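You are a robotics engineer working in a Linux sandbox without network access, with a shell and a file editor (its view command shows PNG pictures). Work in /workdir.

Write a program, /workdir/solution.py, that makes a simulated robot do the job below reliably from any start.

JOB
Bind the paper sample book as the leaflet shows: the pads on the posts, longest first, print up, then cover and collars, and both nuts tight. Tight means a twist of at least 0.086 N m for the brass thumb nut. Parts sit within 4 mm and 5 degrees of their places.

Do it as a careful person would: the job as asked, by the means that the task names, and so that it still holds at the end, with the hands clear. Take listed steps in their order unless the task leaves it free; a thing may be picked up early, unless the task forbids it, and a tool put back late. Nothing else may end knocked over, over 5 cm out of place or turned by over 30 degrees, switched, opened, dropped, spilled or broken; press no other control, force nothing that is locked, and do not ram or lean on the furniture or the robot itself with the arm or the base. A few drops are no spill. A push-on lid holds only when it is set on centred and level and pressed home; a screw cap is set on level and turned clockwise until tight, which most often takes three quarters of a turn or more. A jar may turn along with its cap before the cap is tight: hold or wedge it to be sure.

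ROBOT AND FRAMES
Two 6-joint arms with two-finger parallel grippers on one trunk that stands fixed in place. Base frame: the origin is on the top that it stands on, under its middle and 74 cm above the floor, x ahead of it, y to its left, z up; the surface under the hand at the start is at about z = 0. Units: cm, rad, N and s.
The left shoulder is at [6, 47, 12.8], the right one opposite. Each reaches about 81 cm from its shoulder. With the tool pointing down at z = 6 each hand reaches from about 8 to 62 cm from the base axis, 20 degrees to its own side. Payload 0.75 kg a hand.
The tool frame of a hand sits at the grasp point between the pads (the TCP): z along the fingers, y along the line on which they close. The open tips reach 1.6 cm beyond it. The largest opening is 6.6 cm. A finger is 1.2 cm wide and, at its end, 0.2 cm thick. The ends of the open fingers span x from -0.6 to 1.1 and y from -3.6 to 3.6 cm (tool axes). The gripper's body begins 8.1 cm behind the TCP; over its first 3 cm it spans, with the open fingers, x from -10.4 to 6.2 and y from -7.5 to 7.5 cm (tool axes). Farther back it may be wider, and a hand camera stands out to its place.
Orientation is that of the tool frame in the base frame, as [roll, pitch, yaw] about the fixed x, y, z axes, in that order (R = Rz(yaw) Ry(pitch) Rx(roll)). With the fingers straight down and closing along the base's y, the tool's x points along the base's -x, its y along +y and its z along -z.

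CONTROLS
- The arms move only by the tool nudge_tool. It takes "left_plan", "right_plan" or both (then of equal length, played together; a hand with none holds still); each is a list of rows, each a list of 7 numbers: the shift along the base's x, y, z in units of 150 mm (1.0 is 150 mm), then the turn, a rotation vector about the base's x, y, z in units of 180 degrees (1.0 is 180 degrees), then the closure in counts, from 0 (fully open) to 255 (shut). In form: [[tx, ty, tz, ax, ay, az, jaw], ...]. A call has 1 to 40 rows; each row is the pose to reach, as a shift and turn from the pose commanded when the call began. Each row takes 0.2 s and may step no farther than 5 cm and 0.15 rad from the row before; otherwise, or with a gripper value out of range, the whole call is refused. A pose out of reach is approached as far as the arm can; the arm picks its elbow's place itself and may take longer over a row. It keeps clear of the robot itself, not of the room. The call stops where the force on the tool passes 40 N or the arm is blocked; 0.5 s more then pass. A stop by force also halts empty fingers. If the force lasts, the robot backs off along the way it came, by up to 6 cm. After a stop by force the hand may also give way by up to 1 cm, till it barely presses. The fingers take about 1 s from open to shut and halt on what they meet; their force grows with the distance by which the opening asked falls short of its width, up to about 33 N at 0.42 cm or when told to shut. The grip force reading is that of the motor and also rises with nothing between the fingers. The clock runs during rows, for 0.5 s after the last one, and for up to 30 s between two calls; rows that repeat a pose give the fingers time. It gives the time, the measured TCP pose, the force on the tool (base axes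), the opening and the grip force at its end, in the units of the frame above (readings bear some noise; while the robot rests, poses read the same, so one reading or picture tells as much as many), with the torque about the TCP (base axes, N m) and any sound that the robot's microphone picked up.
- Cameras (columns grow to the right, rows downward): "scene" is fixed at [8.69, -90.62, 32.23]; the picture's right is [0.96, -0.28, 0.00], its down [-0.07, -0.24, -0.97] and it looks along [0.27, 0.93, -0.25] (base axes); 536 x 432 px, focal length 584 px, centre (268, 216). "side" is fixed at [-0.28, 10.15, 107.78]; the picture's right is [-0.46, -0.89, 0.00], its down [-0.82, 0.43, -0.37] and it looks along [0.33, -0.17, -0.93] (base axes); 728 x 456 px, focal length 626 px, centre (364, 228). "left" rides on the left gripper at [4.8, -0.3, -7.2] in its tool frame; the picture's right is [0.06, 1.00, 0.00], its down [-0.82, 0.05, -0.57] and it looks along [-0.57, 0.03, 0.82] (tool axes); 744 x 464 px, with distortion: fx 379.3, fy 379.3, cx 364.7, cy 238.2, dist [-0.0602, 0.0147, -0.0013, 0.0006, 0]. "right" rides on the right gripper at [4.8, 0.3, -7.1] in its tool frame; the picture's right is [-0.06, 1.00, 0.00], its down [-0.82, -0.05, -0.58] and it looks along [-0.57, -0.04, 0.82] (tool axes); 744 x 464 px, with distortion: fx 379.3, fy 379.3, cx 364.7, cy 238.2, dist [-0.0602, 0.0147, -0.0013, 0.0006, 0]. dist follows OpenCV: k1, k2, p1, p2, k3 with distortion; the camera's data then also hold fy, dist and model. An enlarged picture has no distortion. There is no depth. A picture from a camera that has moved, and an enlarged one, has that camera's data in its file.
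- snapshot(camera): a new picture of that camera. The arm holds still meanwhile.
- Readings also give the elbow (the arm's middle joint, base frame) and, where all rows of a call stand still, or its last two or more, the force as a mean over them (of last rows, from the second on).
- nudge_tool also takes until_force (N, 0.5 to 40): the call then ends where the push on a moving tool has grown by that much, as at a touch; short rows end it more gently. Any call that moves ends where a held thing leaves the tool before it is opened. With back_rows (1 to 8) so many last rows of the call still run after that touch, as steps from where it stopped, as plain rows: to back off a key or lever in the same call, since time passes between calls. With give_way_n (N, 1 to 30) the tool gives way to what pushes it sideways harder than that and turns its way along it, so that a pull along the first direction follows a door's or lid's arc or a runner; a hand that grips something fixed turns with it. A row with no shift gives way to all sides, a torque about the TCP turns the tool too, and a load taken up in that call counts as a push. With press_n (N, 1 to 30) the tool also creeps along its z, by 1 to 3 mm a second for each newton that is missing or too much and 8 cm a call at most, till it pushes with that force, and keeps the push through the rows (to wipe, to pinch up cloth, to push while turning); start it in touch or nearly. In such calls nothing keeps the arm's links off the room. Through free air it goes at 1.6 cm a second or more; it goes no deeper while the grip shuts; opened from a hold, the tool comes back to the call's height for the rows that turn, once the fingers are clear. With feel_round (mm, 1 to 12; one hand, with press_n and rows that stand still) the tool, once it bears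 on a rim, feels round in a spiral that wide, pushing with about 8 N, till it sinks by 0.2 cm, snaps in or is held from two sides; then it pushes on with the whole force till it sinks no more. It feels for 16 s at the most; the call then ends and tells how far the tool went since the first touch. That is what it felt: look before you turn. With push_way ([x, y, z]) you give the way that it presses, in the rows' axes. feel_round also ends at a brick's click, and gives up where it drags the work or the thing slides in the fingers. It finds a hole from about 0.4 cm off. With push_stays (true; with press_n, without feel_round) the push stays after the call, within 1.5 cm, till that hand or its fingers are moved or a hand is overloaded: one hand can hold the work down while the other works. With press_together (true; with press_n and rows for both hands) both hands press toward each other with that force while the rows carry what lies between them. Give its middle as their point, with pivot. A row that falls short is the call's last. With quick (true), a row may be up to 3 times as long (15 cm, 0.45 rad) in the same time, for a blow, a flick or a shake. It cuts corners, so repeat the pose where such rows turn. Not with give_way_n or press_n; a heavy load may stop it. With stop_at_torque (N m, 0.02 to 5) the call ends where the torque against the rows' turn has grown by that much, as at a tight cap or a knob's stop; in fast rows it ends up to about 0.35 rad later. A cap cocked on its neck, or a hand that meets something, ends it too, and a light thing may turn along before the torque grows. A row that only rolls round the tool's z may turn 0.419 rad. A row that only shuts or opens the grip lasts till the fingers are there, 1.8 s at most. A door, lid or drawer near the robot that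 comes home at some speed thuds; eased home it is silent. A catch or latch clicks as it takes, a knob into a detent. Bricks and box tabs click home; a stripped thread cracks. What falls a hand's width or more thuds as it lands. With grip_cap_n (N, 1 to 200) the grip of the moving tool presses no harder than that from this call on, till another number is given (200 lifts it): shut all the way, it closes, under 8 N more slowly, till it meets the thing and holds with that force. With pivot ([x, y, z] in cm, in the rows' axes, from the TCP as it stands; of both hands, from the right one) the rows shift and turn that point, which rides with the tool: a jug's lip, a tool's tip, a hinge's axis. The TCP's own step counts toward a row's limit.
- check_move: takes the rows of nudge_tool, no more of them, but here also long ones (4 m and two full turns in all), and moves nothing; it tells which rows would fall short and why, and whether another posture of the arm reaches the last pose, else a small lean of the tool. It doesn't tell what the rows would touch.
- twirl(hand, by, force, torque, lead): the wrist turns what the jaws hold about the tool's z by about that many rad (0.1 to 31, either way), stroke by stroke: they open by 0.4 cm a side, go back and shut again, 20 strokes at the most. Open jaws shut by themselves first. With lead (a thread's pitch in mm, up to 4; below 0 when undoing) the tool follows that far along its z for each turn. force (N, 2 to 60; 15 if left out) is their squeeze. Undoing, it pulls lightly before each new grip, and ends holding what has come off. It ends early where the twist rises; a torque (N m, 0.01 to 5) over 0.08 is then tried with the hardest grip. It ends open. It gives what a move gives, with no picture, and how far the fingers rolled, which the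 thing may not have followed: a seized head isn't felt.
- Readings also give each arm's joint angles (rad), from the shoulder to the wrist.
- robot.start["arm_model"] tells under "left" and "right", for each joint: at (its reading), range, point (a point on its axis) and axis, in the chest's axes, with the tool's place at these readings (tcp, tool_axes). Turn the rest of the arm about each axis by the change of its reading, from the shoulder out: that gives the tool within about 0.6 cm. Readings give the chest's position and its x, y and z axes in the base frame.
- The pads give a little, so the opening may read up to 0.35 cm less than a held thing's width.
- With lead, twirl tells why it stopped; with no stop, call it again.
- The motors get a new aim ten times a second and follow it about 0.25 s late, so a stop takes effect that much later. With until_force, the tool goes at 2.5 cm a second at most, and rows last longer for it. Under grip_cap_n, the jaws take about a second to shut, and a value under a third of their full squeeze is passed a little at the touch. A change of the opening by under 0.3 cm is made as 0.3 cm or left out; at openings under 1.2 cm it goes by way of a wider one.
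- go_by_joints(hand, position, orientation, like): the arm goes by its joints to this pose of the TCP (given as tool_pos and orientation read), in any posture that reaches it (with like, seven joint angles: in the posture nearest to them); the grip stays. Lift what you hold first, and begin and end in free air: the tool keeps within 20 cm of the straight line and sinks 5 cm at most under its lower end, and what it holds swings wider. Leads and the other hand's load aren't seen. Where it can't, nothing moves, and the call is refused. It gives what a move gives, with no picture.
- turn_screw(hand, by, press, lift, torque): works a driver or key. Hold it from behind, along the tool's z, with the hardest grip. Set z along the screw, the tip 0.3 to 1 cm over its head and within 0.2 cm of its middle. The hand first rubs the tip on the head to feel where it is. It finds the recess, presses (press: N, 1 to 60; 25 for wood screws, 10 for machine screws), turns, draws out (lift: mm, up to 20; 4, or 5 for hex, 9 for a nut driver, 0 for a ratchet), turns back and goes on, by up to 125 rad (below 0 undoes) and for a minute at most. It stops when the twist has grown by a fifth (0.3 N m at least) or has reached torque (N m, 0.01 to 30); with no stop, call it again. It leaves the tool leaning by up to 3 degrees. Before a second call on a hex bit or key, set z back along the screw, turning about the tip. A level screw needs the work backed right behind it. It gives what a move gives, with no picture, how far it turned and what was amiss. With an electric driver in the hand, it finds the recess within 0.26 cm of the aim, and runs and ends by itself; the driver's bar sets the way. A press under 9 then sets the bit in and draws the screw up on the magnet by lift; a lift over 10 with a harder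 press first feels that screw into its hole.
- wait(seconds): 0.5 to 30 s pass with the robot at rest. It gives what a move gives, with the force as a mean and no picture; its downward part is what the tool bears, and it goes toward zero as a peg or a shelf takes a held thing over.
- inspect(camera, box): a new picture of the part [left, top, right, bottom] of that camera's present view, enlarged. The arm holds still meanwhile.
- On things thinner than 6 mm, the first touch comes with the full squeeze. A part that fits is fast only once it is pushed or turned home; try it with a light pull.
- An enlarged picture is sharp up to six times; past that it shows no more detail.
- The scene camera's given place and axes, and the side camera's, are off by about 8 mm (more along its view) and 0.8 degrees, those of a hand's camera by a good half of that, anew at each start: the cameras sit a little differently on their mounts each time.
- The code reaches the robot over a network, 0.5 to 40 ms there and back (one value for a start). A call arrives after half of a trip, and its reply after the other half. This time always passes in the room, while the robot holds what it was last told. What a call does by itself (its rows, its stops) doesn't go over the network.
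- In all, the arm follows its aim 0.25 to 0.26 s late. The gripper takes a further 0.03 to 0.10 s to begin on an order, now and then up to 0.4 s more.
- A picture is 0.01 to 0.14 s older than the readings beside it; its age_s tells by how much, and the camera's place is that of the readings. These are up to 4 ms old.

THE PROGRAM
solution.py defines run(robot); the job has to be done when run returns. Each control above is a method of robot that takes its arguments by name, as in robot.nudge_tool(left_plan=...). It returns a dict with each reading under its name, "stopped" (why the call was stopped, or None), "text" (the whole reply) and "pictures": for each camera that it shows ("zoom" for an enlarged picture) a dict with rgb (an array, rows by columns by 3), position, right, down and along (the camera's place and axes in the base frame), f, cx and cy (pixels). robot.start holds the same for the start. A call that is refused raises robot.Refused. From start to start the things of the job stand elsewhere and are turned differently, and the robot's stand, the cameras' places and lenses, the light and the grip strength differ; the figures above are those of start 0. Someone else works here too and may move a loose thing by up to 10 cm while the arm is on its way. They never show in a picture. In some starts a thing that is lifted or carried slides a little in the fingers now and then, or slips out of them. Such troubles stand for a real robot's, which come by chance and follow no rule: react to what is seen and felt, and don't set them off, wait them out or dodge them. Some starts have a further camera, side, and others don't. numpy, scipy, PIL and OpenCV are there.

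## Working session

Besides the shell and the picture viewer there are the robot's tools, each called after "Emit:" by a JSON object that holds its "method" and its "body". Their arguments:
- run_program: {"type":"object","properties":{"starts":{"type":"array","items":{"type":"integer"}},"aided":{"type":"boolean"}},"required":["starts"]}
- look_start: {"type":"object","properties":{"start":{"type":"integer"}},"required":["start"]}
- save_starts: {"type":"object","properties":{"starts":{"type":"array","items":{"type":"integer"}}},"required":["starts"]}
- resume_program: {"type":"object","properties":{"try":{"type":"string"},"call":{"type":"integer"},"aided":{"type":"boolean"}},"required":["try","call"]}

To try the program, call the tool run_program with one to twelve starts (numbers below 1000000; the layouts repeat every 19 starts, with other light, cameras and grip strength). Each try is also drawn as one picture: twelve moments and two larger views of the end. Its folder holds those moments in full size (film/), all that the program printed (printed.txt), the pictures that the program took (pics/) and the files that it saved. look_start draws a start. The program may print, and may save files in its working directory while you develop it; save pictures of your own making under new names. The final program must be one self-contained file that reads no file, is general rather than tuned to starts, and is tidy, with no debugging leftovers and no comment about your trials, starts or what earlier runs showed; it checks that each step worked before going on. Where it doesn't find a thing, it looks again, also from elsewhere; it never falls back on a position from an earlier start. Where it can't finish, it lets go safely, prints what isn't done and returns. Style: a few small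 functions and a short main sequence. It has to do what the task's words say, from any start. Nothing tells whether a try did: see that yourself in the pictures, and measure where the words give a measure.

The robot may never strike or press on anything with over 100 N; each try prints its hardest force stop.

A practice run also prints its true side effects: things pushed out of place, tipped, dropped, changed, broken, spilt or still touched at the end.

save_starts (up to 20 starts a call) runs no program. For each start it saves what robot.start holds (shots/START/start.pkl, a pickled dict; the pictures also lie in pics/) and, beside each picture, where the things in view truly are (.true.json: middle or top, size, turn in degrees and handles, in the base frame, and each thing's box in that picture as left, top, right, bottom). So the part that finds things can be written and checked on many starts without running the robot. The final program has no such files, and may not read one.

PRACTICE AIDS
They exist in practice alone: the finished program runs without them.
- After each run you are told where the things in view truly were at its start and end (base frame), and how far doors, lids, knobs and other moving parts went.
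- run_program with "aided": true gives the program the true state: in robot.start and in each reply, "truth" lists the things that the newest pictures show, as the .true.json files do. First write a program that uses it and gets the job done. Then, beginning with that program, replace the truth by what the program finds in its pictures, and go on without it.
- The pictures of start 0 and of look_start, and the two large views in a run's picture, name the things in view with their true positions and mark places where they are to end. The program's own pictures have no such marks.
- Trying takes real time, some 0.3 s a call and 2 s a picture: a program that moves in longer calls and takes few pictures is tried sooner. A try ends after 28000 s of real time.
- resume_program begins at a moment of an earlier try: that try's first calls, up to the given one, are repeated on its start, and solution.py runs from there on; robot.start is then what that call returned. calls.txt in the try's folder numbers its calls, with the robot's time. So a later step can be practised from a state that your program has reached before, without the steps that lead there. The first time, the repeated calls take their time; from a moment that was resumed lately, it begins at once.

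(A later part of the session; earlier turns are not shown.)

```bash
cd /workdir; cat src/c_view.py src/d_things.py src/e_survey.py
```

```text
# ---------------------------------------------------------------- pictures

TONES = np.array([[1, 0, 1 / 3], [-1, -1, 1 / 3], [0, 1, 1 / 3]], np.float32)


def tones(rgb):
    """Red against green, blue against green, and brightness, all as logarithms."""
    return np.log(np.float32(rgb) + 1) @ TONES


def like(colour, spread=(0.1, 0.1, 0.25)):
    """A test, from 0 to 1, of how near tones are to a colour."""
    return lambda tone: np.exp(-0.5 * (((tone - np.float32(colour)) / np.float32(spread)) ** 2).sum(-1))


def glare(tone):
    """Brass that mirrors a lamp."""
    return ramp(tone[..., 1] + 1.5 * tone[..., 0], -0.04, -0.1)


def brass(tone):
    red, blue, _ = np.moveaxis(tone, -1, 0)
    return np.maximum(ramp(blue, -0.05, -0.3), glare(tone)) * ramp(red, 0.4, 0.25) * ramp(red, -0.3, -0.2)


def warmer(warmth):
    """A test for brass, whatever it mirrors, against a ground of a given warmth."""
    return lambda tone: np.maximum(ramp(tone[..., 0] - tone[..., 1] - warmth, 0.03, 0.18), glare(tone))


def steel(tone):
    red, blue, bright = np.moveaxis(tone, -1, 0)
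    return (ramp(blue - red + 0.4 * np.maximum(bright, 0), 0.08, 0.28) * ramp(bright, -0.6, -0.4)
            * ramp(blue, 0.03, 0.1) * ramp(red, -0.42, -0.32) * ramp(red, 0.08, 0.0))


def dark(tone):
    return ramp(tone[..., 2], -0.3, -0.65)


class View:
    """A picture of a hand's camera without distortion, with tones taken against the table's."""

    def __init__(self, arm, picture):
        self.arm, self.rgb = arm, picture["rgb"]
        self.f, self.centre = picture["f"], np.array([picture["cx"], picture["cy"]]) - 0.5
        self.matrix = np.array([[self.f, 0, self.centre[0]], [0, self.f, self.centre[1]], [0, 0, 1]])
        if "dist" in picture:
            self.rgb = cv2.undistort(self.rgb, self.matrix, np.array(picture["dist"]))
        self.tones = tones(cv2.GaussianBlur(self.rgb, (3, 3), 0))
        self.size = np.array(self.rgb.shape[1::-1])
        self.q = arm.solve(camera_pose(picture) @ inv(arm.mount), arm.q, arm.chain)
        self.opening = arm.opening
        self.place()

    def place(self):
        """Set the camera where the arm's present calibration puts it."""
        self.tool = self.arm.true(self.q)[0]
        self.camera = self.arm.camera(self.tool)
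        self.hidden = np.zeros(self.size[::-1], np.uint8)
        for side in (-1, 1):
            wedge = np.array([(0.9, -0.1, 1.65), (-0.35, -0.1, 1.65), (-1.6, -0.1, -6), (-1.6, 12, -6),
                              (2.0, 3.8, -4.2)]) + (0, self.opening / 2, 0)
            corners = self.pixels(apply(self.tool, wedge * (1, side, 1)))
            cv2.fillPoly(self.hidden, [np.int32(corners)], 1)

    def pixels(self, points):
        local = apply(inv(self.camera), points)
        return local[..., :2] / np.maximum(local[..., 2:], 0.1) * self.f + self.centre

    def ground(self, pixels, height):
        """Where the rays through pixels meet a level plane."""
        flat = (np.asarray(pixels, float) - self.centre) / self.f
        rays = np.concatenate([flat, np.ones_like(flat[..., :1])], -1) @ self.camera[:3, :3].T
        return self.camera[:3, 3] + rays * (height - self.camera[2, 3]) / np.minimum(rays[..., 2:], -0.01)

    def shows(self, pixels, margin=2, fingers=True):
        inside = ((pixels >= margin) & (pixels < self.size - 1 - margin)).all(-1)
        column, row = np.int32(np.clip(pixels, 0, self.size - 1)).T
        return inside & ~(fingers & (self.hidden[row, column].T > 0))

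    def sample(self, pixels):
        grid = np.float32(pixels).reshape(len(pixels), -1, 2)
        colours = cv2.remap(np.float32(self.rgb), grid, None, cv2.INTER_LINEAR, borderMode=cv2.BORDER_REPLICATE)
        return colours.reshape(*pixels.shape[:-1], 3)

    def tone(self, rgb=None):
        return (self.tones if rgb is None else tones(rgb)) - self.arm.table

    def colour(self, points):
        return np.median(self.tone(self.sample(self.pixels(points)[None]))[0], 0)

    def edges(self, points, tangents, inside, reach):
        """Search across an outline for the places where a colour ends."""
        pixels = self.pixels(points)
        along = self.pixels(points + 0.01 * tangents) - pixels
        along /= norm(along, axis=1)[:, None]
        across = along[:, ::-1] * (-1, 1)
        steps = np.arange(-reach - 2, reach + 2.1, 0.5)
        grid = pixels[:, None] + steps[:, None] * across[:, None]
        colours = self.sample(grid[:, :, None] + np.array([-1, 0, 1])[:, None] * along[:, None, None]).mean(2)
        member = inside(self.tone(colours))
        slope = cv2.GaussianBlur(norm(colours[:, 5:-3] - colours[:, 3:-5], axis=2), (5, 1), 1.0)
        score = np.sqrt(slope) * np.maximum(member[:, :-8] - member[:, 8:], 0)
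        rows, best = np.arange(len(points))[:, None], score.argmax(1)[:, None]
        near = np.clip(best + np.arange(-3, 4), 0, slope.shape[1] - 1)
        weights = np.maximum(slope[rows, near] - 0.6 * slope[rows, near].max(1)[:, None], 0) + 1e-6
        offsets = (weights * steps[4:-4][near]).sum(1) / weights.sum(1)
        return pixels + offsets[:, None] * across, across, score.max(1) > 0.5


def line(start, end, count):
    """Outline points with their tangents. Seen from the camera, the inside is on the left."""
    start, end = np.array(start, float), np.array(end, float)
    points = start + (np.arange(count)[:, None] + 0.5) / count * (end - start)
    return np.stack([points, np.tile((end - start) / norm(end - start), (count, 1))], 1)


def arc(centre, radius, first, last, count):
    angles = first + (np.arange(count) + 0.5) / count * (last - first)
    out = np.c_[np.cos(angles), np.sin(angles), 0 * angles]
    return np.stack([centre + radius * out, np.cross((0, 0, np.sign(last - first)), out)], 1)


def turned(profile):
    """Points on a body that is round about z, from its radii and heights."""
    return np.vstack([arc((0, 0, z), radius, 0, 2 * np.pi, 60)[:, 0] for radius, z in profile])


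def rectangle(back, front, half, long=24, short=12):
    corners = [(back, -half, 0), (front, -half, 0), (front, half, 0), (back, half, 0), (back, -half, 0)]
    return np.vstack([line(a, b, n) for a, b, n in zip(corners, corners[1:], (long, short) * 2)])


def silhouette(eye, points, count=60):
    """The outline of the hull of points near the origin, as an eye sees it."""
    back = eye / norm(eye)
    right = np.cross((0.6, 0.8, 0), back)
    flat = points @ np.array([right, np.cross(back, right)]).T / ((eye - points) @ back)[:, None]
    hull = cv2.convexHull(np.float32(1000 * flat), returnPoints=False)[:, 0]
    hull = np.r_[hull, hull[0]]
    way = np.r_[0, np.cumsum(norm(np.diff(flat[hull], axis=0), axis=1))]
    index, part = np.divmod(np.interp((np.arange(count) + 0.5) / count * way[-1], way, np.arange(len(way))), 1)
    start, end = points[hull[np.int32(index)]], points[hull[np.int32(index) + 1]]
    return np.stack([start + part[:, None] * (end - start), (end - start) / norm(end - start, axis=1)[:, None]], 1)


class Fit:
    """The pose at which a thing's outlines lie on a picture's edges.

    parts(eye) lists outlines and the colour test of their inside, for a camera at eye in the
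    thing's frame. spread is the doubt in the guess, shifts then turns, in base axes.
    """

    def __init__(self, view, parts, guess, spread, reach=(10, 6, 3, 2), fingers=True):
        self.view, self.pose = view, guess
        prior = np.diag(np.array(spread, float) ** -2)
        for width in reach:
            found = []
            for outline, inside in parts(apply(inv(self.pose), view.camera[:3, 3])):
                points, tangents = apply(self.pose, outline[:, 0]), outline[:, 1] @ self.pose[:3, :3].T
                shown = view.shows(view.pixels(points), 3, fingers)
                found.append((outline[:, 0], shown, *view.edges(points, tangents, inside, width)))
            local, shown, pixels, across, sharp = (np.concatenate(column) for column in zip(*found))
            for scale in width * np.array([0.7, 0.5, 0.3, 0.25]):
                points = apply(self.pose, local)
                miss = ((view.pixels(points) - pixels) * across).sum(1)
                slopes = np.stack([((view.pixels(points + 1e-3 * axis) - pixels) * across).sum(1) - miss
                                   for axis in np.eye(3)], 1) * 1e3
                slopes = np.hstack([slopes, np.cross(points - self.pose[:3, 3], slopes)])
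                weighted = slopes.T * (shown & sharp) / (1 + (miss / scale) ** 2) ** 2
                self.information = weighted @ slopes
                pull = weighted @ miss + prior @ gap(guess, self.pose)
                self.pose = moved(self.pose, -np.linalg.solve(self.information + prior, pull))
        self.relative = inv(view.camera) @ self.pose
        self.points, self.miss = local, miss
        self.shown, self.hits = shown, shown & sharp & (abs(miss) < 1.2 * max(1, view.f / 800))
        self.share = self.hits.sum() / max(shown.sum(), 1)


# ---------------------------------------------------------------- the things of the job

# name: length, thickness and tone, in the leaflet's order
SHEETS = {"black pad": (20.0, 0.6, (-0.20, 0.31, -0.68)), "purple pad": (18.5, 0.6, (0.20, 0.70, -0.22)),
          "blue pad": (17.0, 0.6, (-0.51, 0.60, -0.22)), "teal pad": (15.5, 0.6, (-0.87, 0.18, -0.19)),
          "green pad": (14.0, 0.6, (-0.62, -0.22, -0.23)), "yellow pad": (12.5, 0.6, (0.03, -0.53, 0.07)),
          "orange pad": (11.0, 0.6, (0.35, -0.29, -0.09)), "red pad": (9.5, 0.6, (0.67, 0.20, -0.24)),
          "pink pad": (8.0, 0.6, (0.16, 0.24, 0.17)), "cover": (6.5, 0.5, (0.25, 0.01, -0.41))}
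STACK = np.cumsum([sheet[1] for sheet in SHEETS.values()])
HALF_WIDTH, HOLE_END, HOLE_RADIUS, POST_Y = 2.8, 1.19, 0.32, 1.8
BOARD_TOP, POST_HEIGHT = 1.0, 7.3
PLATE = (-22.56, 3.43, 4.99)
REST_TOP = 1.4
HOLES, NEAR_END = slice(24), slice(48, 60)          # among a sheet's outline points


def finger_parts(opening):
    corners = np.array([(-0.47, 0, 0.5), (-0.3, 0, 1.6), (0.77, 0, 1.6), (0.96, 0.68, 0.4)]) + (0, opening / 2, 0)
    sides = (corners[::-1], corners * (1, -1, 1))
    outline = np.vstack([line(side[k], side[k + 1], 16)[2:-2] for side in sides for k in range(3)])
    return lambda eye: [(outline, dark)]


def sheet_parts(name, inside):
    """The holes and the rim. The far end is left out where its face blurs it."""
    tail = HOLE_END - SHEETS[name][0]
    holes = [arc((0, side * POST_Y, 0), HOLE_RADIUS, 2 * np.pi, 0, 12) for side in (-1, 1)]
    outline = np.vstack([*holes, rectangle(tail, HOLE_END, HALF_WIDTH)])
    return lambda eye: [(outline[:-12] if eye[0] < tail and norm(eye) < 22 else outline, inside)]


def post_outline(eye, y, length):
    """The sides and the tapered tip of so much of a post's upper end."""
    top = np.array([0, y, POST_HEIGHT])
    outline = silhouette(eye - top, turned([(0.15, 0), (0.247, -0.16), (0.247, -length)]), 44)
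    return outline[outline[:, 0, 2] > 0.01 - length] + [top, (0, 0, 0)]


def board_parts(eye):
    return [(rectangle(*PLATE), steel)] + [(post_outline(eye, y, 6.5), brass) for y in (-POST_Y, POST_Y)]


def calibrate_lens(arm, views):
    """Learn how the camera sits on its mount from the fingertips' outline."""
    arm.table = np.median(np.vstack([tones(view.rgb[5:150:3, ::3]).reshape(-1, 3) for view in views]), 0)
    fits = [Fit(view, finger_parts(view.opening), view.tool, [0.5] * 3 + [0.008] * 3, (40, 25, 10, 5, 3, 2), False)
            for view in views]
    best = max(fits, key=lambda fit: fit.share)
    arm.lens = inv(best.pose) @ best.view.tool @ arm.lens
    for view in views:
        view.place()
    return best.share > 0.85


def blobs(mask, smallest):
    mask = cv2.morphologyEx(np.uint8(mask), cv2.MORPH_OPEN, np.ones((3, 3), np.uint8))
    outlines = cv2.findContours(mask, cv2.RETR_EXTERNAL, cv2.CHAIN_APPROX_NONE)[0]
    return [outline[:, 0] for outline in outlines if cv2.contourArea(outline) >= smallest]


def box(points, yaw):
    """The level frame, length and width of the least box round points, facing roughly along yaw."""
    middle, (length, width), angle = cv2.minAreaRect(np.float32(points[:, :2]))
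    angle = np.radians(angle)
    if width > length:
        length, width, angle = width, length, angle + np.pi / 2
    return level(*middle, points[0, 2], angle + np.pi * (np.cos(angle - yaw) < 0)), length, width


def colour_within(view, outline):
    mask = cv2.fillPoly(np.zeros_like(view.hidden), [outline], 1)
    return np.median(view.tone(view.rgb[mask > 0]), 0)


def find_sheet(view, name, yaw=0.0, top=REST_TOP + 0.6, lean=0.05):
    """The best fit of a pad or the cover in a picture. Its holes are expected along yaw."""
    length, _, colour = SHEETS[name]
    fits = []
    for outline in blobs((like(colour, (0.06, 0.08, 0.2))(view.tone()) > 0.15) & (view.hidden == 0), 150):
        frame, long, wide = box(view.ground(outline, top), yaw)
        parts = sheet_parts(name, like(colour_within(view, outline), (0.08, 0.08, 0.15)))
        for quarter, along, across in ((0, long, wide), (2, long, wide), (1, wide, long), (3, wide, long)):
            if 0.55 * length < along < 1.2 * length + 1 and 4.3 < across < 7.5 and frame[0, 3] < 60:
                guess = frame @ level(0, 0, 0, quarter * np.pi / 2) @ pose((along / 2 - HOLE_END, 0, 0))
                fit = Fit(view, parts, guess, [2, 2, 2, lean, lean, 0.1])
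                if fit.share > 0.55 and fit.hits[HOLES].sum() > 7 and fit.hits.sum() > 45:
                    fits.append((fit.hits.sum() + 5 * np.cos(heading(fit.pose) - yaw), fit))
    return max(fits, key=lambda entry: entry[0])[1] if fits else None


def find_board(view):
    """The best fit of the plate that holds the back board with its posts."""
    fits = []
    for outline in blobs((steel(view.tone()) > 0.5) & (view.hidden == 0), 1000):
        frame, long, wide = box(view.ground(outline, BOARD_TOP), 0)
        if 17 < long < 29 and 8 < wide < 12.5:
            for end in (long / 2 - PLATE[1], -long / 2 - PLATE[0]):
                fit = Fit(view, board_parts, frame @ pose((end, 0, 0)), [2, 2, 2, 0.05, 0.05, 0.1], (16, 12, 8, 5, 3, 2))
                if fit.share > 0.6 and fit.hits[72:].sum() > 20 and fit.hits[:72].sum() > 35:
                    fits.append(fit)
    return max(fits, key=lambda fit: fit.hits.sum()) if fits else None


def calibrate_joints(arms, marks):
    """Adjust the arms' errors till all fits of a thing agree and show it level at its height.

    marks lists name, height and fit. Returns each thing's pose.
    """
    places = {name: np.array([*fit.pose[:2, 3], heading(fit.pose)]) for name, _, fit in marks}
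    doubt = np.r_[np.tile([0.01, 0.015, 0.015, 0.06, 0.03, 0.08, 0.01, 0.01, 0.008, 0.008, 0.008], len(arms)),
                  np.full(3 * len(places), 100)]
    for patience in (1e5, 1e3, 100, 30, 10, 10, 10):
        normal = np.diag(doubt ** -2)
        pull = normal @ np.concatenate([arm.errors for arm in arms] + [np.zeros(3 * len(places))])
        for name, height, fit in marks:
            arm, (x, y, yaw) = fit.view.arm, places[name]
            tool, joints = arm.true(fit.view.q)
            seen = arm.camera(tool) @ fit.relative
            lens = np.vstack([np.cross(tool[:3, :3].T, -TIP * tool[:3, 2]).T, tool[:3, :3]])
            twists = np.hstack([joints, joints[:, 1:3] * joints[2, 1:3] / 50, lens])
            twists[:3] += np.cross(twists[3:].T, seen[:3, 3] - tool[:3, 3]).T
            slopes = np.zeros((6, len(doubt)))
            slopes[:, 11 * arms.index(arm):][:, :11] = twists
            slopes[[0, 1, 5], 11 * len(arms) + 3 * list(places).index(name) + np.arange(3)] = -1
            miss = gap(level(x, y, height, yaw), seen)
            weight = inv(inv(fit.information + 1e-3 * np.eye(6)) + np.diag([0.03] * 3 + [0.002] * 3) ** 2)
            weight /= 1 + miss @ weight @ miss / patience
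            normal += slopes.T @ weight @ slopes
            pull += slopes.T @ weight @ miss
        step = -np.linalg.solve(normal, pull)
        for arm, part in zip(arms, step[:11 * len(arms)].reshape(-1, 11)):
            arm.errors += part
        for place, part in zip(places.values(), step[11 * len(arms):].reshape(-1, 3)):
            place += part
    return {name: level(*places[name][:2], height, places[name][2]) for name, height, _ in marks}



# ---------------------------------------------------------------- the table

CELL = 0.25
GRID = np.dstack(np.meshgrid(np.arange(-10, 75, CELL), np.arange(-75, 75, CELL), indexing="ij"))
TURNS = np.radians(np.arange(-180, 180, 15))


def mosaic(views, height, measure=lambda tone: tone):
    """What pictures show at each cell of a level plane, 0 where none does. Near ones count most, burnt-out ones least."""
    points = np.dstack([GRID, np.full(GRID.shape[:2], height)])
    total, weights = 0, 1e-9
    for view in views:
        pixels = view.pixels(points)
        colours, nearness = view.sample(pixels), 30 / norm(points - view.camera[:3, 3], axis=2)
        weight = np.atleast_3d(view.shows(pixels, 6) * nearness ** 8 * np.where(colours.max(2) > 250, 1e-3, 1))
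        total, weights = total + weight * np.atleast_3d(measure(view.tone(colours))), weights + weight
    return np.squeeze(total / weights)


def cells(points):
    index = np.int32(np.round((points[..., :2] - GRID[0, 0]) / CELL))
    return tuple(np.moveaxis(np.clip(index, 0, np.array(GRID.shape[:2]) - 1), -1, 0))


def footprint(frame, back, front, half):
    x, y = np.moveaxis((GRID - frame[:2, 3]) @ frame[:2, :2], -1, 0)
    return (back < x) & (x < front) & (abs(y) < half)


def hand_points(opening):
    """Points on the fingers and under the gripper's rail, camera and bracket, in the tool's frame."""
    fingers = [(x * (0.6 + 0.3 * up) + 0.2, side * (opening / 2 + out * (0.25 + 0.5 * up)), TIP - up)
               for x in (-1, 1) for side in (-1, 1) for out in (0, 1) for up in (0, 0.6, 1.2, 2.4, 4, 6)]
    rail = [(x, y, -8.1) for x in (-3, -1, 1, 3) for y in np.linspace(-7.5, 7.5, 8)]
    camera = [(x, y, -6.8) for x in (4, 6.2) for y in (-1.5, 0, 1.5)]
    bracket = [(x, y, -8.5) for x in (-10.4, -8.5, -6.5, -4.5) for y in (-3, -1, 1, 3)]
    return np.array(fingers + rail + camera + bracket)


class Table:
    """Where the table is taken up, and how high."""

    def __init__(self, views, board, bases):
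        red, blue, _ = np.moveaxis(cv2.GaussianBlur(mosaic(views, 0.3), (0, 0), 1), -1, 0)
        self.taken = (red - blue > 0.09) | (red - blue < -0.13) | (abs(red + 0.4 * blue) > 0.06) | (red == 0)
        solid = cv2.morphologyEx(np.uint8(self.taken & (GRID[..., 0] > 50)), cv2.MORPH_CLOSE, np.ones((5, 5)))
        behind = np.maximum.accumulate(cv2.morphologyEx(solid, cv2.MORPH_OPEN, np.ones((36, 36))), 0)
        self.board, self.tall = board, 3.0 * behind + 1.75 * CELL * np.cumsum(behind, 0)
        for centre, radius, height in [((0, 0), 5, 5), ((0, 0), 3, 20)] + [(base[:2], 7.5, 20) for base in bases]:
            self.tall[norm(GRID - centre, axis=2) < radius] = height
        self.tall[footprint(board, -1, 1, POST_Y + 1)] = BOARD_TOP + POST_HEIGHT + 0.5
        self.taken |= (self.tall > 0) | (GRID[..., 0] < 0) | footprint(board, *PLATE)

    def pile_up(self, height):
        """Add the stack, as far as it has grown."""
        for (length, _, _), top in zip(SHEETS.values(), STACK[STACK < height]):
            under = footprint(self.board, HOLE_END - length, HOLE_END, HALF_WIDTH)
            self.tall = np.maximum(self.tall, under * (BOARD_TOP + top))
        self.near = cv2.dilate(self.tall, np.ones((7, 7)))

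    def room(self, part=None):
        """How far each cell is from the nearest thing, but for a given part."""
        free = np.uint8(~self.taken)
        if part:
            outline = cv2.convexHull(np.transpose(cells(apply(part.place, part.points))[::-1]))
            cv2.polylines(cv2.fillPoly(free, [outline], 1), [outline], True, 1, 5)
        return CELL * cv2.distanceTransform(free * (self.tall == 0), cv2.DIST_L2, 5)

    def risk(self, tools, opening, room):
        """How near poses of the hand come to things. Infinite where they meet a tall one."""
        points = spread(tools, hand_points(opening))
        index, z = cells(points), points[..., 2]
        crowded = (ramp(room[index], 1.0, 0) * ramp(z, 2.6, 1.4)).sum(-1) / 8
        grazing = ((self.near[index] > 0) & (self.near[index] + 0.5 > z)).sum(-1)
        return np.where((self.tall[index] > np.maximum(z + 0.2, 0)).any(-1), np.inf, crowded + 3 * np.sqrt(grazing))

    def clear_height(self, tools, points):
        """The height at which the tool, with these points on it, passes over everything on its way."""
        places = spread(tools, points)
        return (np.maximum(self.near[cells(places)], 2.2) + 1.6 - places[..., 2] + tools[:, 2:3, 3]).max()


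# ---------------------------------------------------------------- survey

# where the left hand's camera looks from: x, y, z, yaw and tilt in degrees
LOOKOUTS = [(29, 47, 37, 0, -14), (28, 24, 40, 0, 6), (30, 24, 40, 0, -22), (19, 26, 39, 0, -24), (18, 36, 31, 20, 0),
            (20, 8, 30, -30, -5), (16, 22, 32, -80, -8)]
SHIFTS = np.outer([0, 1, -1], [-1, 2, -2, 6, 0])


def lookout(arm, x, y, z, yaw, tilt):
    side = np.sign(arm.points[0, 1])
    arm.move(level(x, side * y, z, np.radians(side * yaw)) @ pointing(np.radians(tilt)) @ pose(-arm.mount[:3, 3]))
    return arm.look()


def park(arm):
    home = level(27, 0.85 * arm.points[0, 1], 25) @ pointing()
    if arm.tool[2, 3] < 12:
        arm.move(raised(arm.tool, 13 - arm.tool[2, 3]))
    if norm(gap(arm.tool, home)) > 3:
        arm.move(home)


def look_round(arms, shift):
    views = []
    for arm in arms:
        park(arm)
    for arm in arms:
        views += [lookout(arm, *place + shift) for place in LOOKOUTS]
        park(arm)
    return views


def sightings(views):
    marks = []
    for view in views:
        marks += [(name, REST_TOP + SHEETS[name][1], find_sheet(view, name)) for name in SHEETS]
        marks.append(("board", BOARD_TOP, find_board(view)))
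    return [mark for mark in marks if mark[2] and mark[2].share > 0.7]


def survey(arms):
    """Look over the table and calibrate both arms on what lies there. Returns places and pictures."""
    views = []
    for shift in SHIFTS:
        views += look_round(arms, shift)
        sighted = [calibrate_lens(arm, [view for view in views if view.arm is arm]) for arm in arms]
        for _ in range(2):
            places = calibrate_joints(arms, sightings(views))
            for view in views:
                view.place()
        if all(sighted) and "board" in places:
            break
    check("board" in places, "the back board is nowhere to be seen")
    return places, views
```

```bash
cd /workdir; cat src/f_parts.py src/g_plan.py
```

```text
# ---------------------------------------------------------------- the parts

TILTS = np.radians([0, 12, 24, -12, -24])


def pinch(tilt, depth):
    """A grasp about the origin in which the lowest corner of the fingertips is so far below it."""
    across = max(1.2 * np.sin(tilt), 0)
    corner = max((0.95 - across) * np.sin(tilt), -0.4 * np.sin(tilt))
    return pose((0, 0, corner - depth)) @ pointing(tilt) @ pose((-across, 0, -TIP))


def search_widths(view, guess, widths):
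    """Widths in cm as pixels at a thing's distance."""
    return np.int32(np.maximum(view.f / norm(guess[:3, 3] - view.camera[:3, 3]) * np.array(widths), 3))


def locate(part, view, guess, held=False):
    """The fit of a part at a guess, or else the best one near it."""
    fits = []
    for x, y in [(0, 0), (1, 0), (-1, 0), (0, 1), (0, -1), (1, 1), (1, -1), (-1, 1), (-1, -1)]:
        fit = part.fit(view, pose(np.array([x, y, 0]) * (0.35 if part.is_round else 1)) @ guess, held)
        if fit and fit.share > 0.75:
            return fit
        fits += [fit] if fit else []
    return max(fits, key=lambda fit: fit.share, default=None)


class Sheet:
    """A pad or the cover. It is gripped by its long edges, just behind the holes."""

    width, jaw, zoom, entry, upright, is_round = 2 * HALF_WIDTH, OPEN, 1, 0.35, True, False

    def __init__(self, name, seats):
        self.name, self.seats, self.place, self.seat = name, seats, None, None
        self.length, self.foot, self.colour = SHEETS[name]
        self.top = (HOLE_END - self.length / 2, 0, 0)
        self.points = np.array([(x, y, -self.foot) for x in HOLE_END - np.linspace(0, self.length, 13)
                                for y in (-HALF_WIDTH, 0, HALF_WIDTH)])

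    def alike(self, frames):
        return np.array(frames)

    def ways(self):
        """The tool's pose on the part as it is taken and as it is left, and whether that suits the posts."""
        stands = [level(-2, 0, 0), level(-2, 0, 0, np.pi), level(HOLE_END + 1.5 - self.length, 0, 0)]
        grasps = [(stand @ pinch(tilt, self.foot + 0.05), stand is stands[0]) for stand in stands for tilt in TILTS]
        return [(grasp, grasp, suits) for grasp, suits in grasps]

    def stand_off(self, eye):
        """How far off its way onto the posts it lets an eye, given in its frame, see their tips."""
        return np.array([-HOLE_END - 3 * (HOLE_END - eye[0]) / eye[2], 0, 0.8])

    def find(self, bench, sure=False):
        if sure:
            return bench.places.pop(self.name, None)
        fits = [fit for fit in (find_sheet(view, self.name) for view in bench.views) if fit]
        return max(fits, key=lambda fit: fit.hits.sum() * fit.share).pose if fits else None

    def fit(self, view, guess, held=False):
        colour = view.colour(apply(guess, [(x, y, 0) for x in np.linspace(-2, 0.5, 6) for y in np.linspace(-1, 1, 6)]))
        fit = Fit(view, sheet_parts(self.name, like(colour, (0.1, 0.1, 0.2))), guess, [1, 1, 1, 0.04, 0.08, 0.1],
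                  search_widths(view, guess, [0.8, 0.4, 0.2, 0.1, 0.05, 0]), not held)
        pinned = fit.hits[NEAR_END].sum() + fit.hits[HOLES].sum() > 12
        middle = view.tone(view.sample(view.pixels(apply(fit.pose, self.points[4:-3:3] * (1, 1, 0)))[None]))
        known = held or like(self.colour, (0.09, 0.1, 0.5))(middle).max() > 0.1
        return fit if known and pinned and fit.share > 0.6 else None

    def examine(self, view):
        return find_sheet(view, self.name, heading(self.place))


class Round:
    """A collar or a nut. Its frame is level and lies at its middle."""

    width, jaw, zoom, upright, is_round = 1.5, 150, 3, True, True

    def __init__(self, seats):
        self.seats, self.place, self.seat, self.top = seats, None, None, (0, 0, self.foot)
        self.points = arc((0, 0, -self.foot), 0.75, 0, 2 * np.pi, 8)[:, 0]

    def alike(self, frames):
        return np.array([frame @ level(0, 0, 0, yaw) for frame in frames for yaw in TURNS])

    def stand_off(self, eye):
        return np.array([1, 0, 1.8])

    @classmethod
    def peaks(cls, views):
        """Score, x and y of the spots of this part's metal that stand by themselves, the best first."""
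        x, y = CELL * np.mgrid[-8:9, -8:9]
        masks = [np.hypot(x, y) < 0.7] + [(abs(np.hypot(x, y) - cls.halo) < 0.25) & (np.cos(np.arctan2(y, x) - way) > 0.9)
                                          for way in TURNS[::3]]
        metal = mosaic(views, 1.5 * cls.foot, cls.metal)
        middle, *around = (cv2.filter2D(metal, -1, mask / mask.sum()) for mask in masks)
        score = middle - np.sort(around, 0)[-2]
        tops = (score == cv2.dilate(score, np.ones((7, 7)))) & (score > 0.3) & (abs(GRID[..., 1]) < 66) & (GRID[..., 0] > 0)
        return sorted(np.c_[score[tops], GRID[tops]].tolist(), reverse=True)

    def find(self, bench, sure=False):
        leads = bench.leads[type(self)]
        if leads and leads[0][0] > 0.58 * sure:
            bench.tried.append(leads.pop(0)[1:])
            return level(*bench.tried[-1], self.foot)

    def fit_outline(self, view, parts, guess, held, yaw=0, fingers=True):
        lean = 0.03 if held else 1e-3
        return Fit(view, parts, guess, [0.5, 0.5, 0.5, lean, lean, yaw + 1e-3],
                   search_widths(view, guess, [0.4, 0.25, 0.15, 0.08, 0.04, 0]), fingers)

    def examine(self, view, fit_at=None):
        for _, x, y in self.peaks([view])[:3]:
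            fit = (fit_at or self.fit)(view, level(x, y, self.foot, heading(self.place)))
            if fit:
                return fit


class Collar(Round):
    name, foot, entry, halo, metal = "collar", 0.3, 0.35, 1.25, staticmethod(steel)

    def ways(self):
        return [(pinch(tilt, self.foot), pinch(tilt, self.foot), True) for tilt in TILTS]

    def fit(self, view, guess, held=False):
        ring = np.vstack([arc(self.top, 0.75, 0, 2 * np.pi, 48), arc(self.top, 0.28, 2 * np.pi, 0, 24)])
        inside = like(view.colour(apply(guess, arc(self.top, 0.5, 0, 2 * np.pi, 24)[:, 0])), (0.05, 0.06, 0.2))
        fit = self.fit_outline(view, lambda eye: [(ring, inside)], guess, held, 0, not held)
        return fit if fit.share > 0.6 - 0.15 * held and fit.hits[:48].sum() > 20 else None

    classify = fit


class Nut(Round):
    """Lying on its side, its open end points along its frame's x."""

    name, foot, entry, halo, metal = "nut", 0.6, 0.13, 1.55, staticmethod(brass)
    HULL = turned([(0.685, 0.6), (0.765, 0.52), (0.765, -0.35), (0.715, -0.4), (0.575, -0.6)])
    tipped = 0      # quarter turns from upright

    @property
    def upright(self):
        return self.tipped == 0

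    def ways(self):
        if self.upright:
            return [(pinch(tilt, self.foot), pinch(tilt, self.foot), tilt == 0) for tilt in TILTS]
        forward, back = (pointing(tilt) @ pose((-0.35, 0, 0.3 - TIP)) for tilt in np.radians([40, -30]))
        return [(forward, back, False), (level(0, 0, 0, np.pi) @ back, forward, False)]

    def fit(self, view, guess, held=False):
        points = self.HULL @ turn((0, self.tipped * np.pi / 2, 0))
        around = view.colour(apply(guess, silhouette(apply(inv(guess), view.camera[:3, 3]), 1.4 * points)[:, 0]))
        inside = warmer(max(around[0] - around[1], -0.02))
        fit = self.fit_outline(view, lambda eye: [(silhouette(eye, points), inside)], guess, held, 0.3 * (self.tipped == 1))
        return fit if fit.share > 0.55 else None

    def alike(self, frames):
        return np.array(frames) if self.tipped == 1 else super().alike(frames)

    def classify(self, view, guess):
        """Tell from above how the nut lies: by its outline, and by whether its top is smooth or shows the bore."""
        trials = []
        for self.tipped, yaw in [(0, 0), (2, 0)] + [(1, yaw) for yaw in TURNS[::2]]:
            fit = self.fit(view, guess @ level(0, 0, 0, yaw))
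            trials += [(fit.share, self.tipped, fit)] if fit and fit.share > 0.8 else []
        _, self.tipped, fit = max(trials, key=lambda trial: trial[0], default=(0, 0, None))
        if fit and self.tipped != 1:
            face = np.dstack([*np.mgrid[-16:17, -16:17] / 40, np.full((33, 33), self.foot)])
            bright = view.tone(view.sample(view.pixels(apply(fit.pose, face))))[..., 2]
            self.tipped = 2 * ((cv2.GaussianBlur(bright, (0, 0), 1) - cv2.GaussianBlur(bright, (0, 0), 3)).std() > 0.013)
        return fit


# ---------------------------------------------------------------- planning

class Bench:
    """The arms, and what they have seen of the table."""

    def __init__(self, arms):
        self.arms = arms
        for arm in arms:
            park(arm)
            arm.anchor()
        self.places, views = survey(arms)
        self.board, self.height, self.rounds = self.places["board"], 0, 0
        self.bare, self.shifts = [-POST_Y, POST_Y], [0, 1.5, -1.5, 0.8]
        self.leads, self.tried = {Collar: [], Nut: []}, []
        for arm in arms:
            arm.board = self.board
        self.take(views)

    def take(self, views):
        self.views = views
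        self.table = Table(views, self.board, [arm.points[0] for arm in self.arms])
        self.table.pile_up(self.height)
        for kind, old in self.leads.items():
            new = [[score - 0.25 * sum(dist(place, other) < 1.5 for other in self.tried), *place]
                   for score, *place in kind.peaks(views) if self.table.near[cells(np.array(place))] == 0]
            old[:] = sorted(new + [lead for lead in old if all(dist(lead[1:], other[1:]) > 1.5 for other in new)], reverse=True)

    def look_again(self):
        """Look over the table anew, each time from other places."""
        self.rounds += 1
        self.take(look_round(self.arms, SHIFTS[self.rounds % len(SHIFTS)]))

    def easiest(self, tools, cost):
        """The arm, and the one of these poses of its tool, that cost least."""
        costs = np.array([cost(arm) for arm in self.arms]).reshape(len(self.arms), -1)
        check(np.isfinite(costs.min()), "no hand can get at it")
        arm, tool = np.unravel_index(costs.argmin(), costs.shape)
        return self.arms[arm], tools.reshape(-1, 4, 4)[tool]


def effort(table, arm, tools, opening, room):
    """The cost of poses of the tool down at the table."""
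    return arm.strain(raised(tools, 1.6)) + 2 * norm(tools[..., :2, 2], axis=-1) + table.risk(tools, opening, room)


def free_spots(table, part):
    """Poses of a part on the bare table, by place and yaw, and how cramped they are."""
    room = table.room()
    places = [level(x, y, part.foot) for x in range(8, 48) for y in range(-36, 37)
              if room[cells(np.array([x, y]))] > 2 and (x + y) % 2 == 0 and (abs(y) < 12 or x % 4 == y % 4 == 0)]
    spots = np.array(places)[:, None] @ np.array([level(0, 0, 0, yaw) for yaw in TURNS])
    least = room[cells(spread(spots, part.points))].min(-1)
    return spots, np.where(least > 0.8, 2 * ramp(least, 3 + part.is_round, 0.8), np.inf)


def plan(bench, part):
    """Choose an arm, a grasp and where the part goes: to a seat, or else to a spot on its way there.

    Returns the arm, the part's frame, the grasps for taking and leaving it, the target and whether
    that is a seat, or None if no hand gets round the part.
    """
    table, ways = bench.table, [(arm, *way) for arm in bench.arms for way in part.ways()]
    sources, targets = part.alike([part.place]), bench.board @ part.alike(part.seats)
    room, opening = table.room(part), part.width + 1.2
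    taking = np.array([effort(table, arm, sources @ first, opening, room) + (0 if suits or part.is_round else 4)
                       for arm, first, _, suits in ways])
    over = raised(targets, POST_HEIGHT + BOARD_TOP + part.foot + 0.4 - targets[0, 2, 3])
    leaving = np.array([arm.strain(over @ last) + heading(targets) ** 2 + (0 if suits else np.inf)
                        for arm, _, last, suits in ways])
    direct = (taking.min(1) + leaving.min(1)).min() < taking.min() + 5
    if not direct:
        (targets, cramped), room = free_spots(table, part), table.room()
        useful = np.isfinite(leaving.min(1)) | (taking.min(1) < taking.min() + 2)
        there = np.array([effort(table, arm, targets @ last, opening, room) if use else cramped + np.inf
                          for (arm, _, last, _), use in zip(ways, useful)])
        if part.upright:
            onward = (there + leaving.min(1)[:, None, None]).min(0)
            onward = onward.min(1, keepdims=True) if part.is_round else onward
        else:
            onward = np.roll(there, len(TURNS) // 2, 2)
        leaving, targets = (there + onward + cramped).reshape(len(ways), -1), targets.reshape(-1, 4, 4)
    total = taking.min(1) + leaving.min(1)
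    best = total.argmin()
    if np.isfinite(total[best]):
        arm, first, last, _ = ways[best]
        return arm, sources[taking[best].argmin()], first, last, targets[leaving[best].argmin()], direct
```

```bash
cd /workdir; cat src/h_handle.py src/i_main.py
```

```text
# ---------------------------------------------------------------- handling

STROKE, TIGHT = 2.7, 0.105      # half a stroke of the wrist; the twist read at a tight nut, in N m


def travel(bench, arm, goal, load=np.zeros((0, 3))):
    """Go to a pose, high enough for the hand and the points of its load to pass over everything."""
    for other in bench.arms:
        if other is not arm:
            park(other)
    points, end = np.vstack([hand_points(arm.opening), load]), arm.posture(goal)
    needs = {bow: bench.table.clear_height(np.array([arm.true(q)[0] for q in arm.course(end, 16, bow)]), points)
             for bow in (0, 8, -8)}
    bow = min(needs, key=lambda bow: max(needs[bow], 14))
    height = min(needs[bow], 20)
    if arm.tool[2, 3] < height - 0.5:
        arm.move(raised(arm.tool, height - arm.tool[2, 3]))
    arm.move(raised(goal, max(height - goal[2, 3], 0)), bow=bow)
    if goal[2, 3] < height:
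        arm.move(goal)


def carry(bench, arm, part, place):
    travel(bench, arm, place @ inv(arm.held), apply(arm.held, part.points))


def measure_hold(arm, part, view=None):
    """See how the part sits in the fingers now, if a picture tells."""
    check(arm.opening > part.width - 0.35, "it has slipped out of the fingers")
    view = view or arm.look(apply(arm.tool, arm.held[:3, 3]), part.zoom)
    fit = locate(part, view, view.tool @ arm.held, True)
    if fit:
        arm.held = inv(view.tool) @ fit.pose
    return fit


def tools_on(point, depth=0):
    """Poses of the tool with its tips at a point, by yaw and tilt."""
    return np.array([[level(*point, yaw) @ pinch(tilt, depth) for tilt in TILTS] for yaw in TURNS])


def size_up(bench, part):
    """Look at a small part from as straight above as a hand can get."""
    tools = tools_on(part.place[:3, 3]) @ pose((0, 0, -9))
    cost = bench.table.risk(tools, 3, bench.table.room()) + 3 * abs(TILTS + 0.2)
    arm, tool = bench.easiest(tools, lambda arm: cost + arm.strain(tools))
    travel(bench, arm, tool)
    fit = part.examine(arm.look(part.place[:3, 3], part.zoom), part.classify)
    check(fit, "it is not where it was seen")
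    part.place = fit.pose


def drag(bench, part):
    """Slide a part that no hand gets round out into the open, with the fingertips pressed on its top."""
    room, points = bench.table.room(part), apply(part.place, part.points)
    shifts = [turn((0, 0, way)) @ (5, 0, 0) for way in TURNS]
    shift = min(shifts, key=lambda shift: sum(ramp(room[cells(points + k * shift)], 3, 0).sum() for k in (0.2, 0.5, 1)))
    tools = tools_on(apply(part.place, part.top))
    arm, tool = bench.easiest(tools, lambda arm: sum(effort(bench.table, arm, pose(k * shift) @ tools, 0, room) for k in (0, 1)))
    travel(bench, arm, raised(tool, 4))
    arm.grip(SHUT)
    arm.lower(raised(tool, -0.4))
    arm.move(pose(shift) @ raised(tool, -0.8), 0.5)
    arm.move(raised(arm.tool, 4), 1.5)
    arm.grip(part.jaw)
    part.place = None


def pick(bench, arm, part, source, grasp):
    """Take a part, unless it turns out to lie otherwise than planned for."""
    part.place = source
    travel(bench, arm, source @ grasp @ pose((0, 0, -9)))
    arm.grip(part.jaw)
    view = arm.look(source[:3, 3], part.zoom)
    fit = locate(part, view, source) or part.examine(view)
    if fit and norm(gap(source, fit.pose) * [1, 1, 1, 5, 5, 5]) > 2.5:
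        part.place = fit.pose
        return False
    if fit:
        arm.move(raised(fit.pose @ grasp, 2))
        fit = locate(part, arm.look(fit.pose[:3, 3], part.zoom), fit.pose)
    check(fit, "it is not where it was seen")
    part.place = fit.pose
    arm.lower(part.place @ grasp)
    arm.grip(SHUT)
    check(abs(arm.opening - part.width) < 0.3, "the fingers missed it")
    arm.held, part.place = inv(arm.tool) @ part.place, None
    arm.held[1, 3] = 0
    arm.move(raised(arm.tool, 4), 1.5)
    measure_hold(arm, part)
    return True


def let_go(arm, part):
    arm.held = None
    arm.grip(part.jaw)
    arm.move(raised(arm.tool, 3), 1.5)


def put_down(bench, arm, part, spot, grasp):
    travel(bench, arm, raised(spot @ grasp, 2), apply(arm.held, part.points))
    check(arm.opening > part.width - 0.35, "it has slipped out of the fingers")
    arm.held, part.place = None, spot
    arm.lower(raised(spot @ grasp, 0.1))
    let_go(arm, part)


def find_posts(view, board, sides):
    """The fit of the board, if the tips of these posts are all in sight. One alone tells nothing of its height."""
    doubt = [0.3, 0.3, 0.3, 1e-4, 1e-4, 0.01] if len(sides) > 1 else [0.3, 0.3, 0.02, 1e-4, 1e-4, 1e-4]
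    fit = Fit(view, lambda eye: [(post_outline(eye, y, 0.8), brass) for y in sides], board, doubt, (20, 12, 6, 4, 3))
    return fit if all(fit.hits[fit.points[:, 1] * y > 0].mean() > 0.65 for y in sides) else None


def sight_posts(bench, arm, part, above):
    """Hold the part beside its way onto the posts, and see both in one picture."""
    for _ in range(5):
        aside = part.stand_off(arm.camera(inv(arm.held))[:3, 3]) + (0, bench.shifts[0], 0)
        carry(bench, arm, part, arm.board @ above @ pose(aside))
        view = arm.look(apply(arm.board @ above, 0.6 * aside), 2)
        posts = find_posts(view, arm.board, bench.bare) or part.is_round and find_posts(view, arm.board, [above[1, 3]])
        if measure_hold(arm, part, view) and posts:
            return posts.pose
        bench.shifts.append(bench.shifts.pop(0))
    raise Mishap("it cannot be lined up with the posts")


def thread(bench, arm, part, seat):
    """Feed the held part onto the tips of the posts."""
    above = raised(seat, POST_HEIGHT + part.foot + 0.4 - seat[2, 3])
    for _ in range(4):
        arm.board = sight_posts(bench, arm, part, above)
        start = arm.board @ above
        tips, part.seat = start[2, 3] - 0.4, seat
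        arm.hover(start @ inv(arm.held), 1.7)
        arm.sink(arm.held, start[2, 3])
        arm.settle(arm.held, start)
        arm.sink(arm.held, tips - 2 * part.entry - 0.15)
        measure_hold(arm, part)
        if (arm.tool @ arm.held)[2, 3] < tips - part.entry:
            return
        arm.grip(SHUT)
        arm.hover(arm.tool, 2)
        bench.shifts.append(bench.shifts.pop(0))
    raise Mishap("it does not go onto the posts")


def leave_on_posts(arm, part):
    """Slide a part down the posts, or start a nut on its thread, and let go."""
    goal, arm.held = raised(arm.board @ part.seat @ inv(arm.held), 0.15), None
    if isinstance(part, Nut):
        arm.roll(-STROKE, stop_at_torque=0.1)
    else:
        arm.press(goal)
    let_go(arm, part)


def straddle(arm, place):
    """Bring the open fingers round a nut on its post, unless they are there."""
    grasp = pinch(0, 0.3)
    for _ in range(3):
        goal = level(*place[:3, 3], heading(arm.tool @ inv(grasp)))
        if norm(gap(arm.tool @ inv(grasp), goal)[:3]) < 0.33:
            break
        arm.hover(goal @ grasp, 1.3)
        arm.settle(inv(grasp), goal)
        arm.sink(inv(grasp), goal[2, 3])
        arm.grip(arm.jaw)


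def tighten(arm, nut, place):
    """Turn a nut that stands on its post clockwise, stroke by stroke, till it has resisted three grips."""
    arm.move(raised(level(*place[:3, 3]) @ pinch(0, 0.3), 2))
    resisted = 0
    for _ in range(18):
        arm.roll(STROKE)
        straddle(arm, place)
        arm.grip(SHUT, relax=False)
        check(abs(arm.opening - nut.width) < 0.3, "the fingers missed it")
        resisted += arm.roll(-STROKE, stop_at_torque=0.09) and arm.twist() > TIGHT
        if resisted == 3:
            return let_go(arm, nut)
        arm.grip(nut.jaw, relax=False)
        fit = locate(nut, arm.look(place[:3, 3], nut.zoom), place)
        place = raised(place, fit.pose[2, 3] - place[2, 3] if fit else -0.05)
    raise Mishap("it does not get tight")


# ---------------------------------------------------------------- the job

def fetch(bench, part):
    """Bring a part from wherever it lies onto the posts, or else a stage nearer to them."""
    if part.place is None:
        part.place = part.find(bench, sure=True)
    if part.place is None:
        bench.look_again()
        part.place = part.find(bench)
    check(part.place is not None, "it is nowhere to be seen")
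    if part.is_round:
        size_up(bench, part)
    way = plan(bench, part)
    if way is None:
        return drag(bench, part)
    arm, source, first, last, target, direct = way
    if not pick(bench, arm, part, source, first):
        return
    if direct:
        bench.busy = arm
        thread(bench, arm, part, inv(bench.board) @ target)
        leave_on_posts(arm, part)
    else:
        put_down(bench, arm, part, target, last)


def secure(bench, part):
    """See that a part that was left on the posts is at its seat, and tighten it if it is a nut."""
    arm, seat, is_nut = bench.busy, part.seat, isinstance(part, Nut)
    goal = raised(arm.board @ seat, 0.35 * is_nut)
    travel(bench, arm, raised(goal, 11.5 - goal[2, 3]) @ part.ways()[1][0] @ pose((0, 0, -1)))
    fit = locate(part, arm.look(goal[:3, 3], part.zoom), goal)
    if not fit or norm(gap(goal, fit.pose)[:3] / (0.5, 0.5, 0.8)) > 1:
        part.seat = None
        raise Mishap("it is not at its place")
    if is_nut:
        tighten(arm, part, raised(goal, fit.pose[2, 3] - goal[2, 3]))
        bench.bare = [y for y in bench.bare if y * seat[1, 3] < 0]
    part.seats.pop(np.argmin([norm((other - seat)[:3, 3]) for other in part.seats]))
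    bench.height = seat[2, 3] + 0.1
    bench.table.pile_up(bench.height)


def free_hands(bench, part):
    """After a mishap, put down what a hand holds, or else open it."""
    for arm in bench.arms:
        if arm.held is not None and arm.opening > part.width - 0.35:
            grasp, part.seat = inv(arm.held), None
            spots, cramped = free_spots(bench.table, part)
            cost = cramped + effort(bench.table, arm, spots @ grasp, part.width + 1.2, bench.table.room())
            put_down(bench, arm, part, spots.reshape(-1, 4, 4)[cost.argmin()], grasp)
        elif arm.jaw == SHUT:
            let_go(arm, part)


def install(bench, part):
    """Take a part as far towards its seat as can be done in one go. Tells whether it is there."""
    try:
        free_hands(bench, part)
        if part.seat is None:
            fetch(bench, part)
    except Mishap:
        part.place = None
        raise
    if part.seat is not None:
        secure(bench, part)
        return True


def withdraw(arms, bench, parts):
    if bench and parts:
        free_hands(bench, parts[0])
    for arm in arms:
        park(arm)
    return True


def attempt(robot, name, tries, step, *arguments):
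    """Repeat a step till it reports success, and tell of its mishaps."""
    for _ in range(tries):
        try:
            result = step(*arguments)
            if result:
                return result
        except (Mishap, robot.Refused) as mishap:
            print(f"{name}: {mishap}")


def run(robot):
    arms = [Arm(robot, side) for side in ("left", "right")]
    parts = [Sheet(name, [pose((0, 0, top))]) for name, top in zip(SHEETS, STACK)]
    for kind, height in ((Collar, 0.3), (Nut, 1.2)):
        seats = [pose((0, y, STACK[-1] + height)) for y in (-POST_Y, POST_Y)]
        parts += [kind(seats), kind(seats)]
    bench = attempt(robot, "survey", 2, Bench, arms)
    while bench and parts and attempt(robot, parts[0].name, 18, install, bench, parts[0]):
        parts.pop(0)
    attempt(robot, "hands", 3, withdraw, arms, bench, parts)
    print("Not done: " + ", ".join(part.name for part in parts) if parts else "The book is bound.")
```

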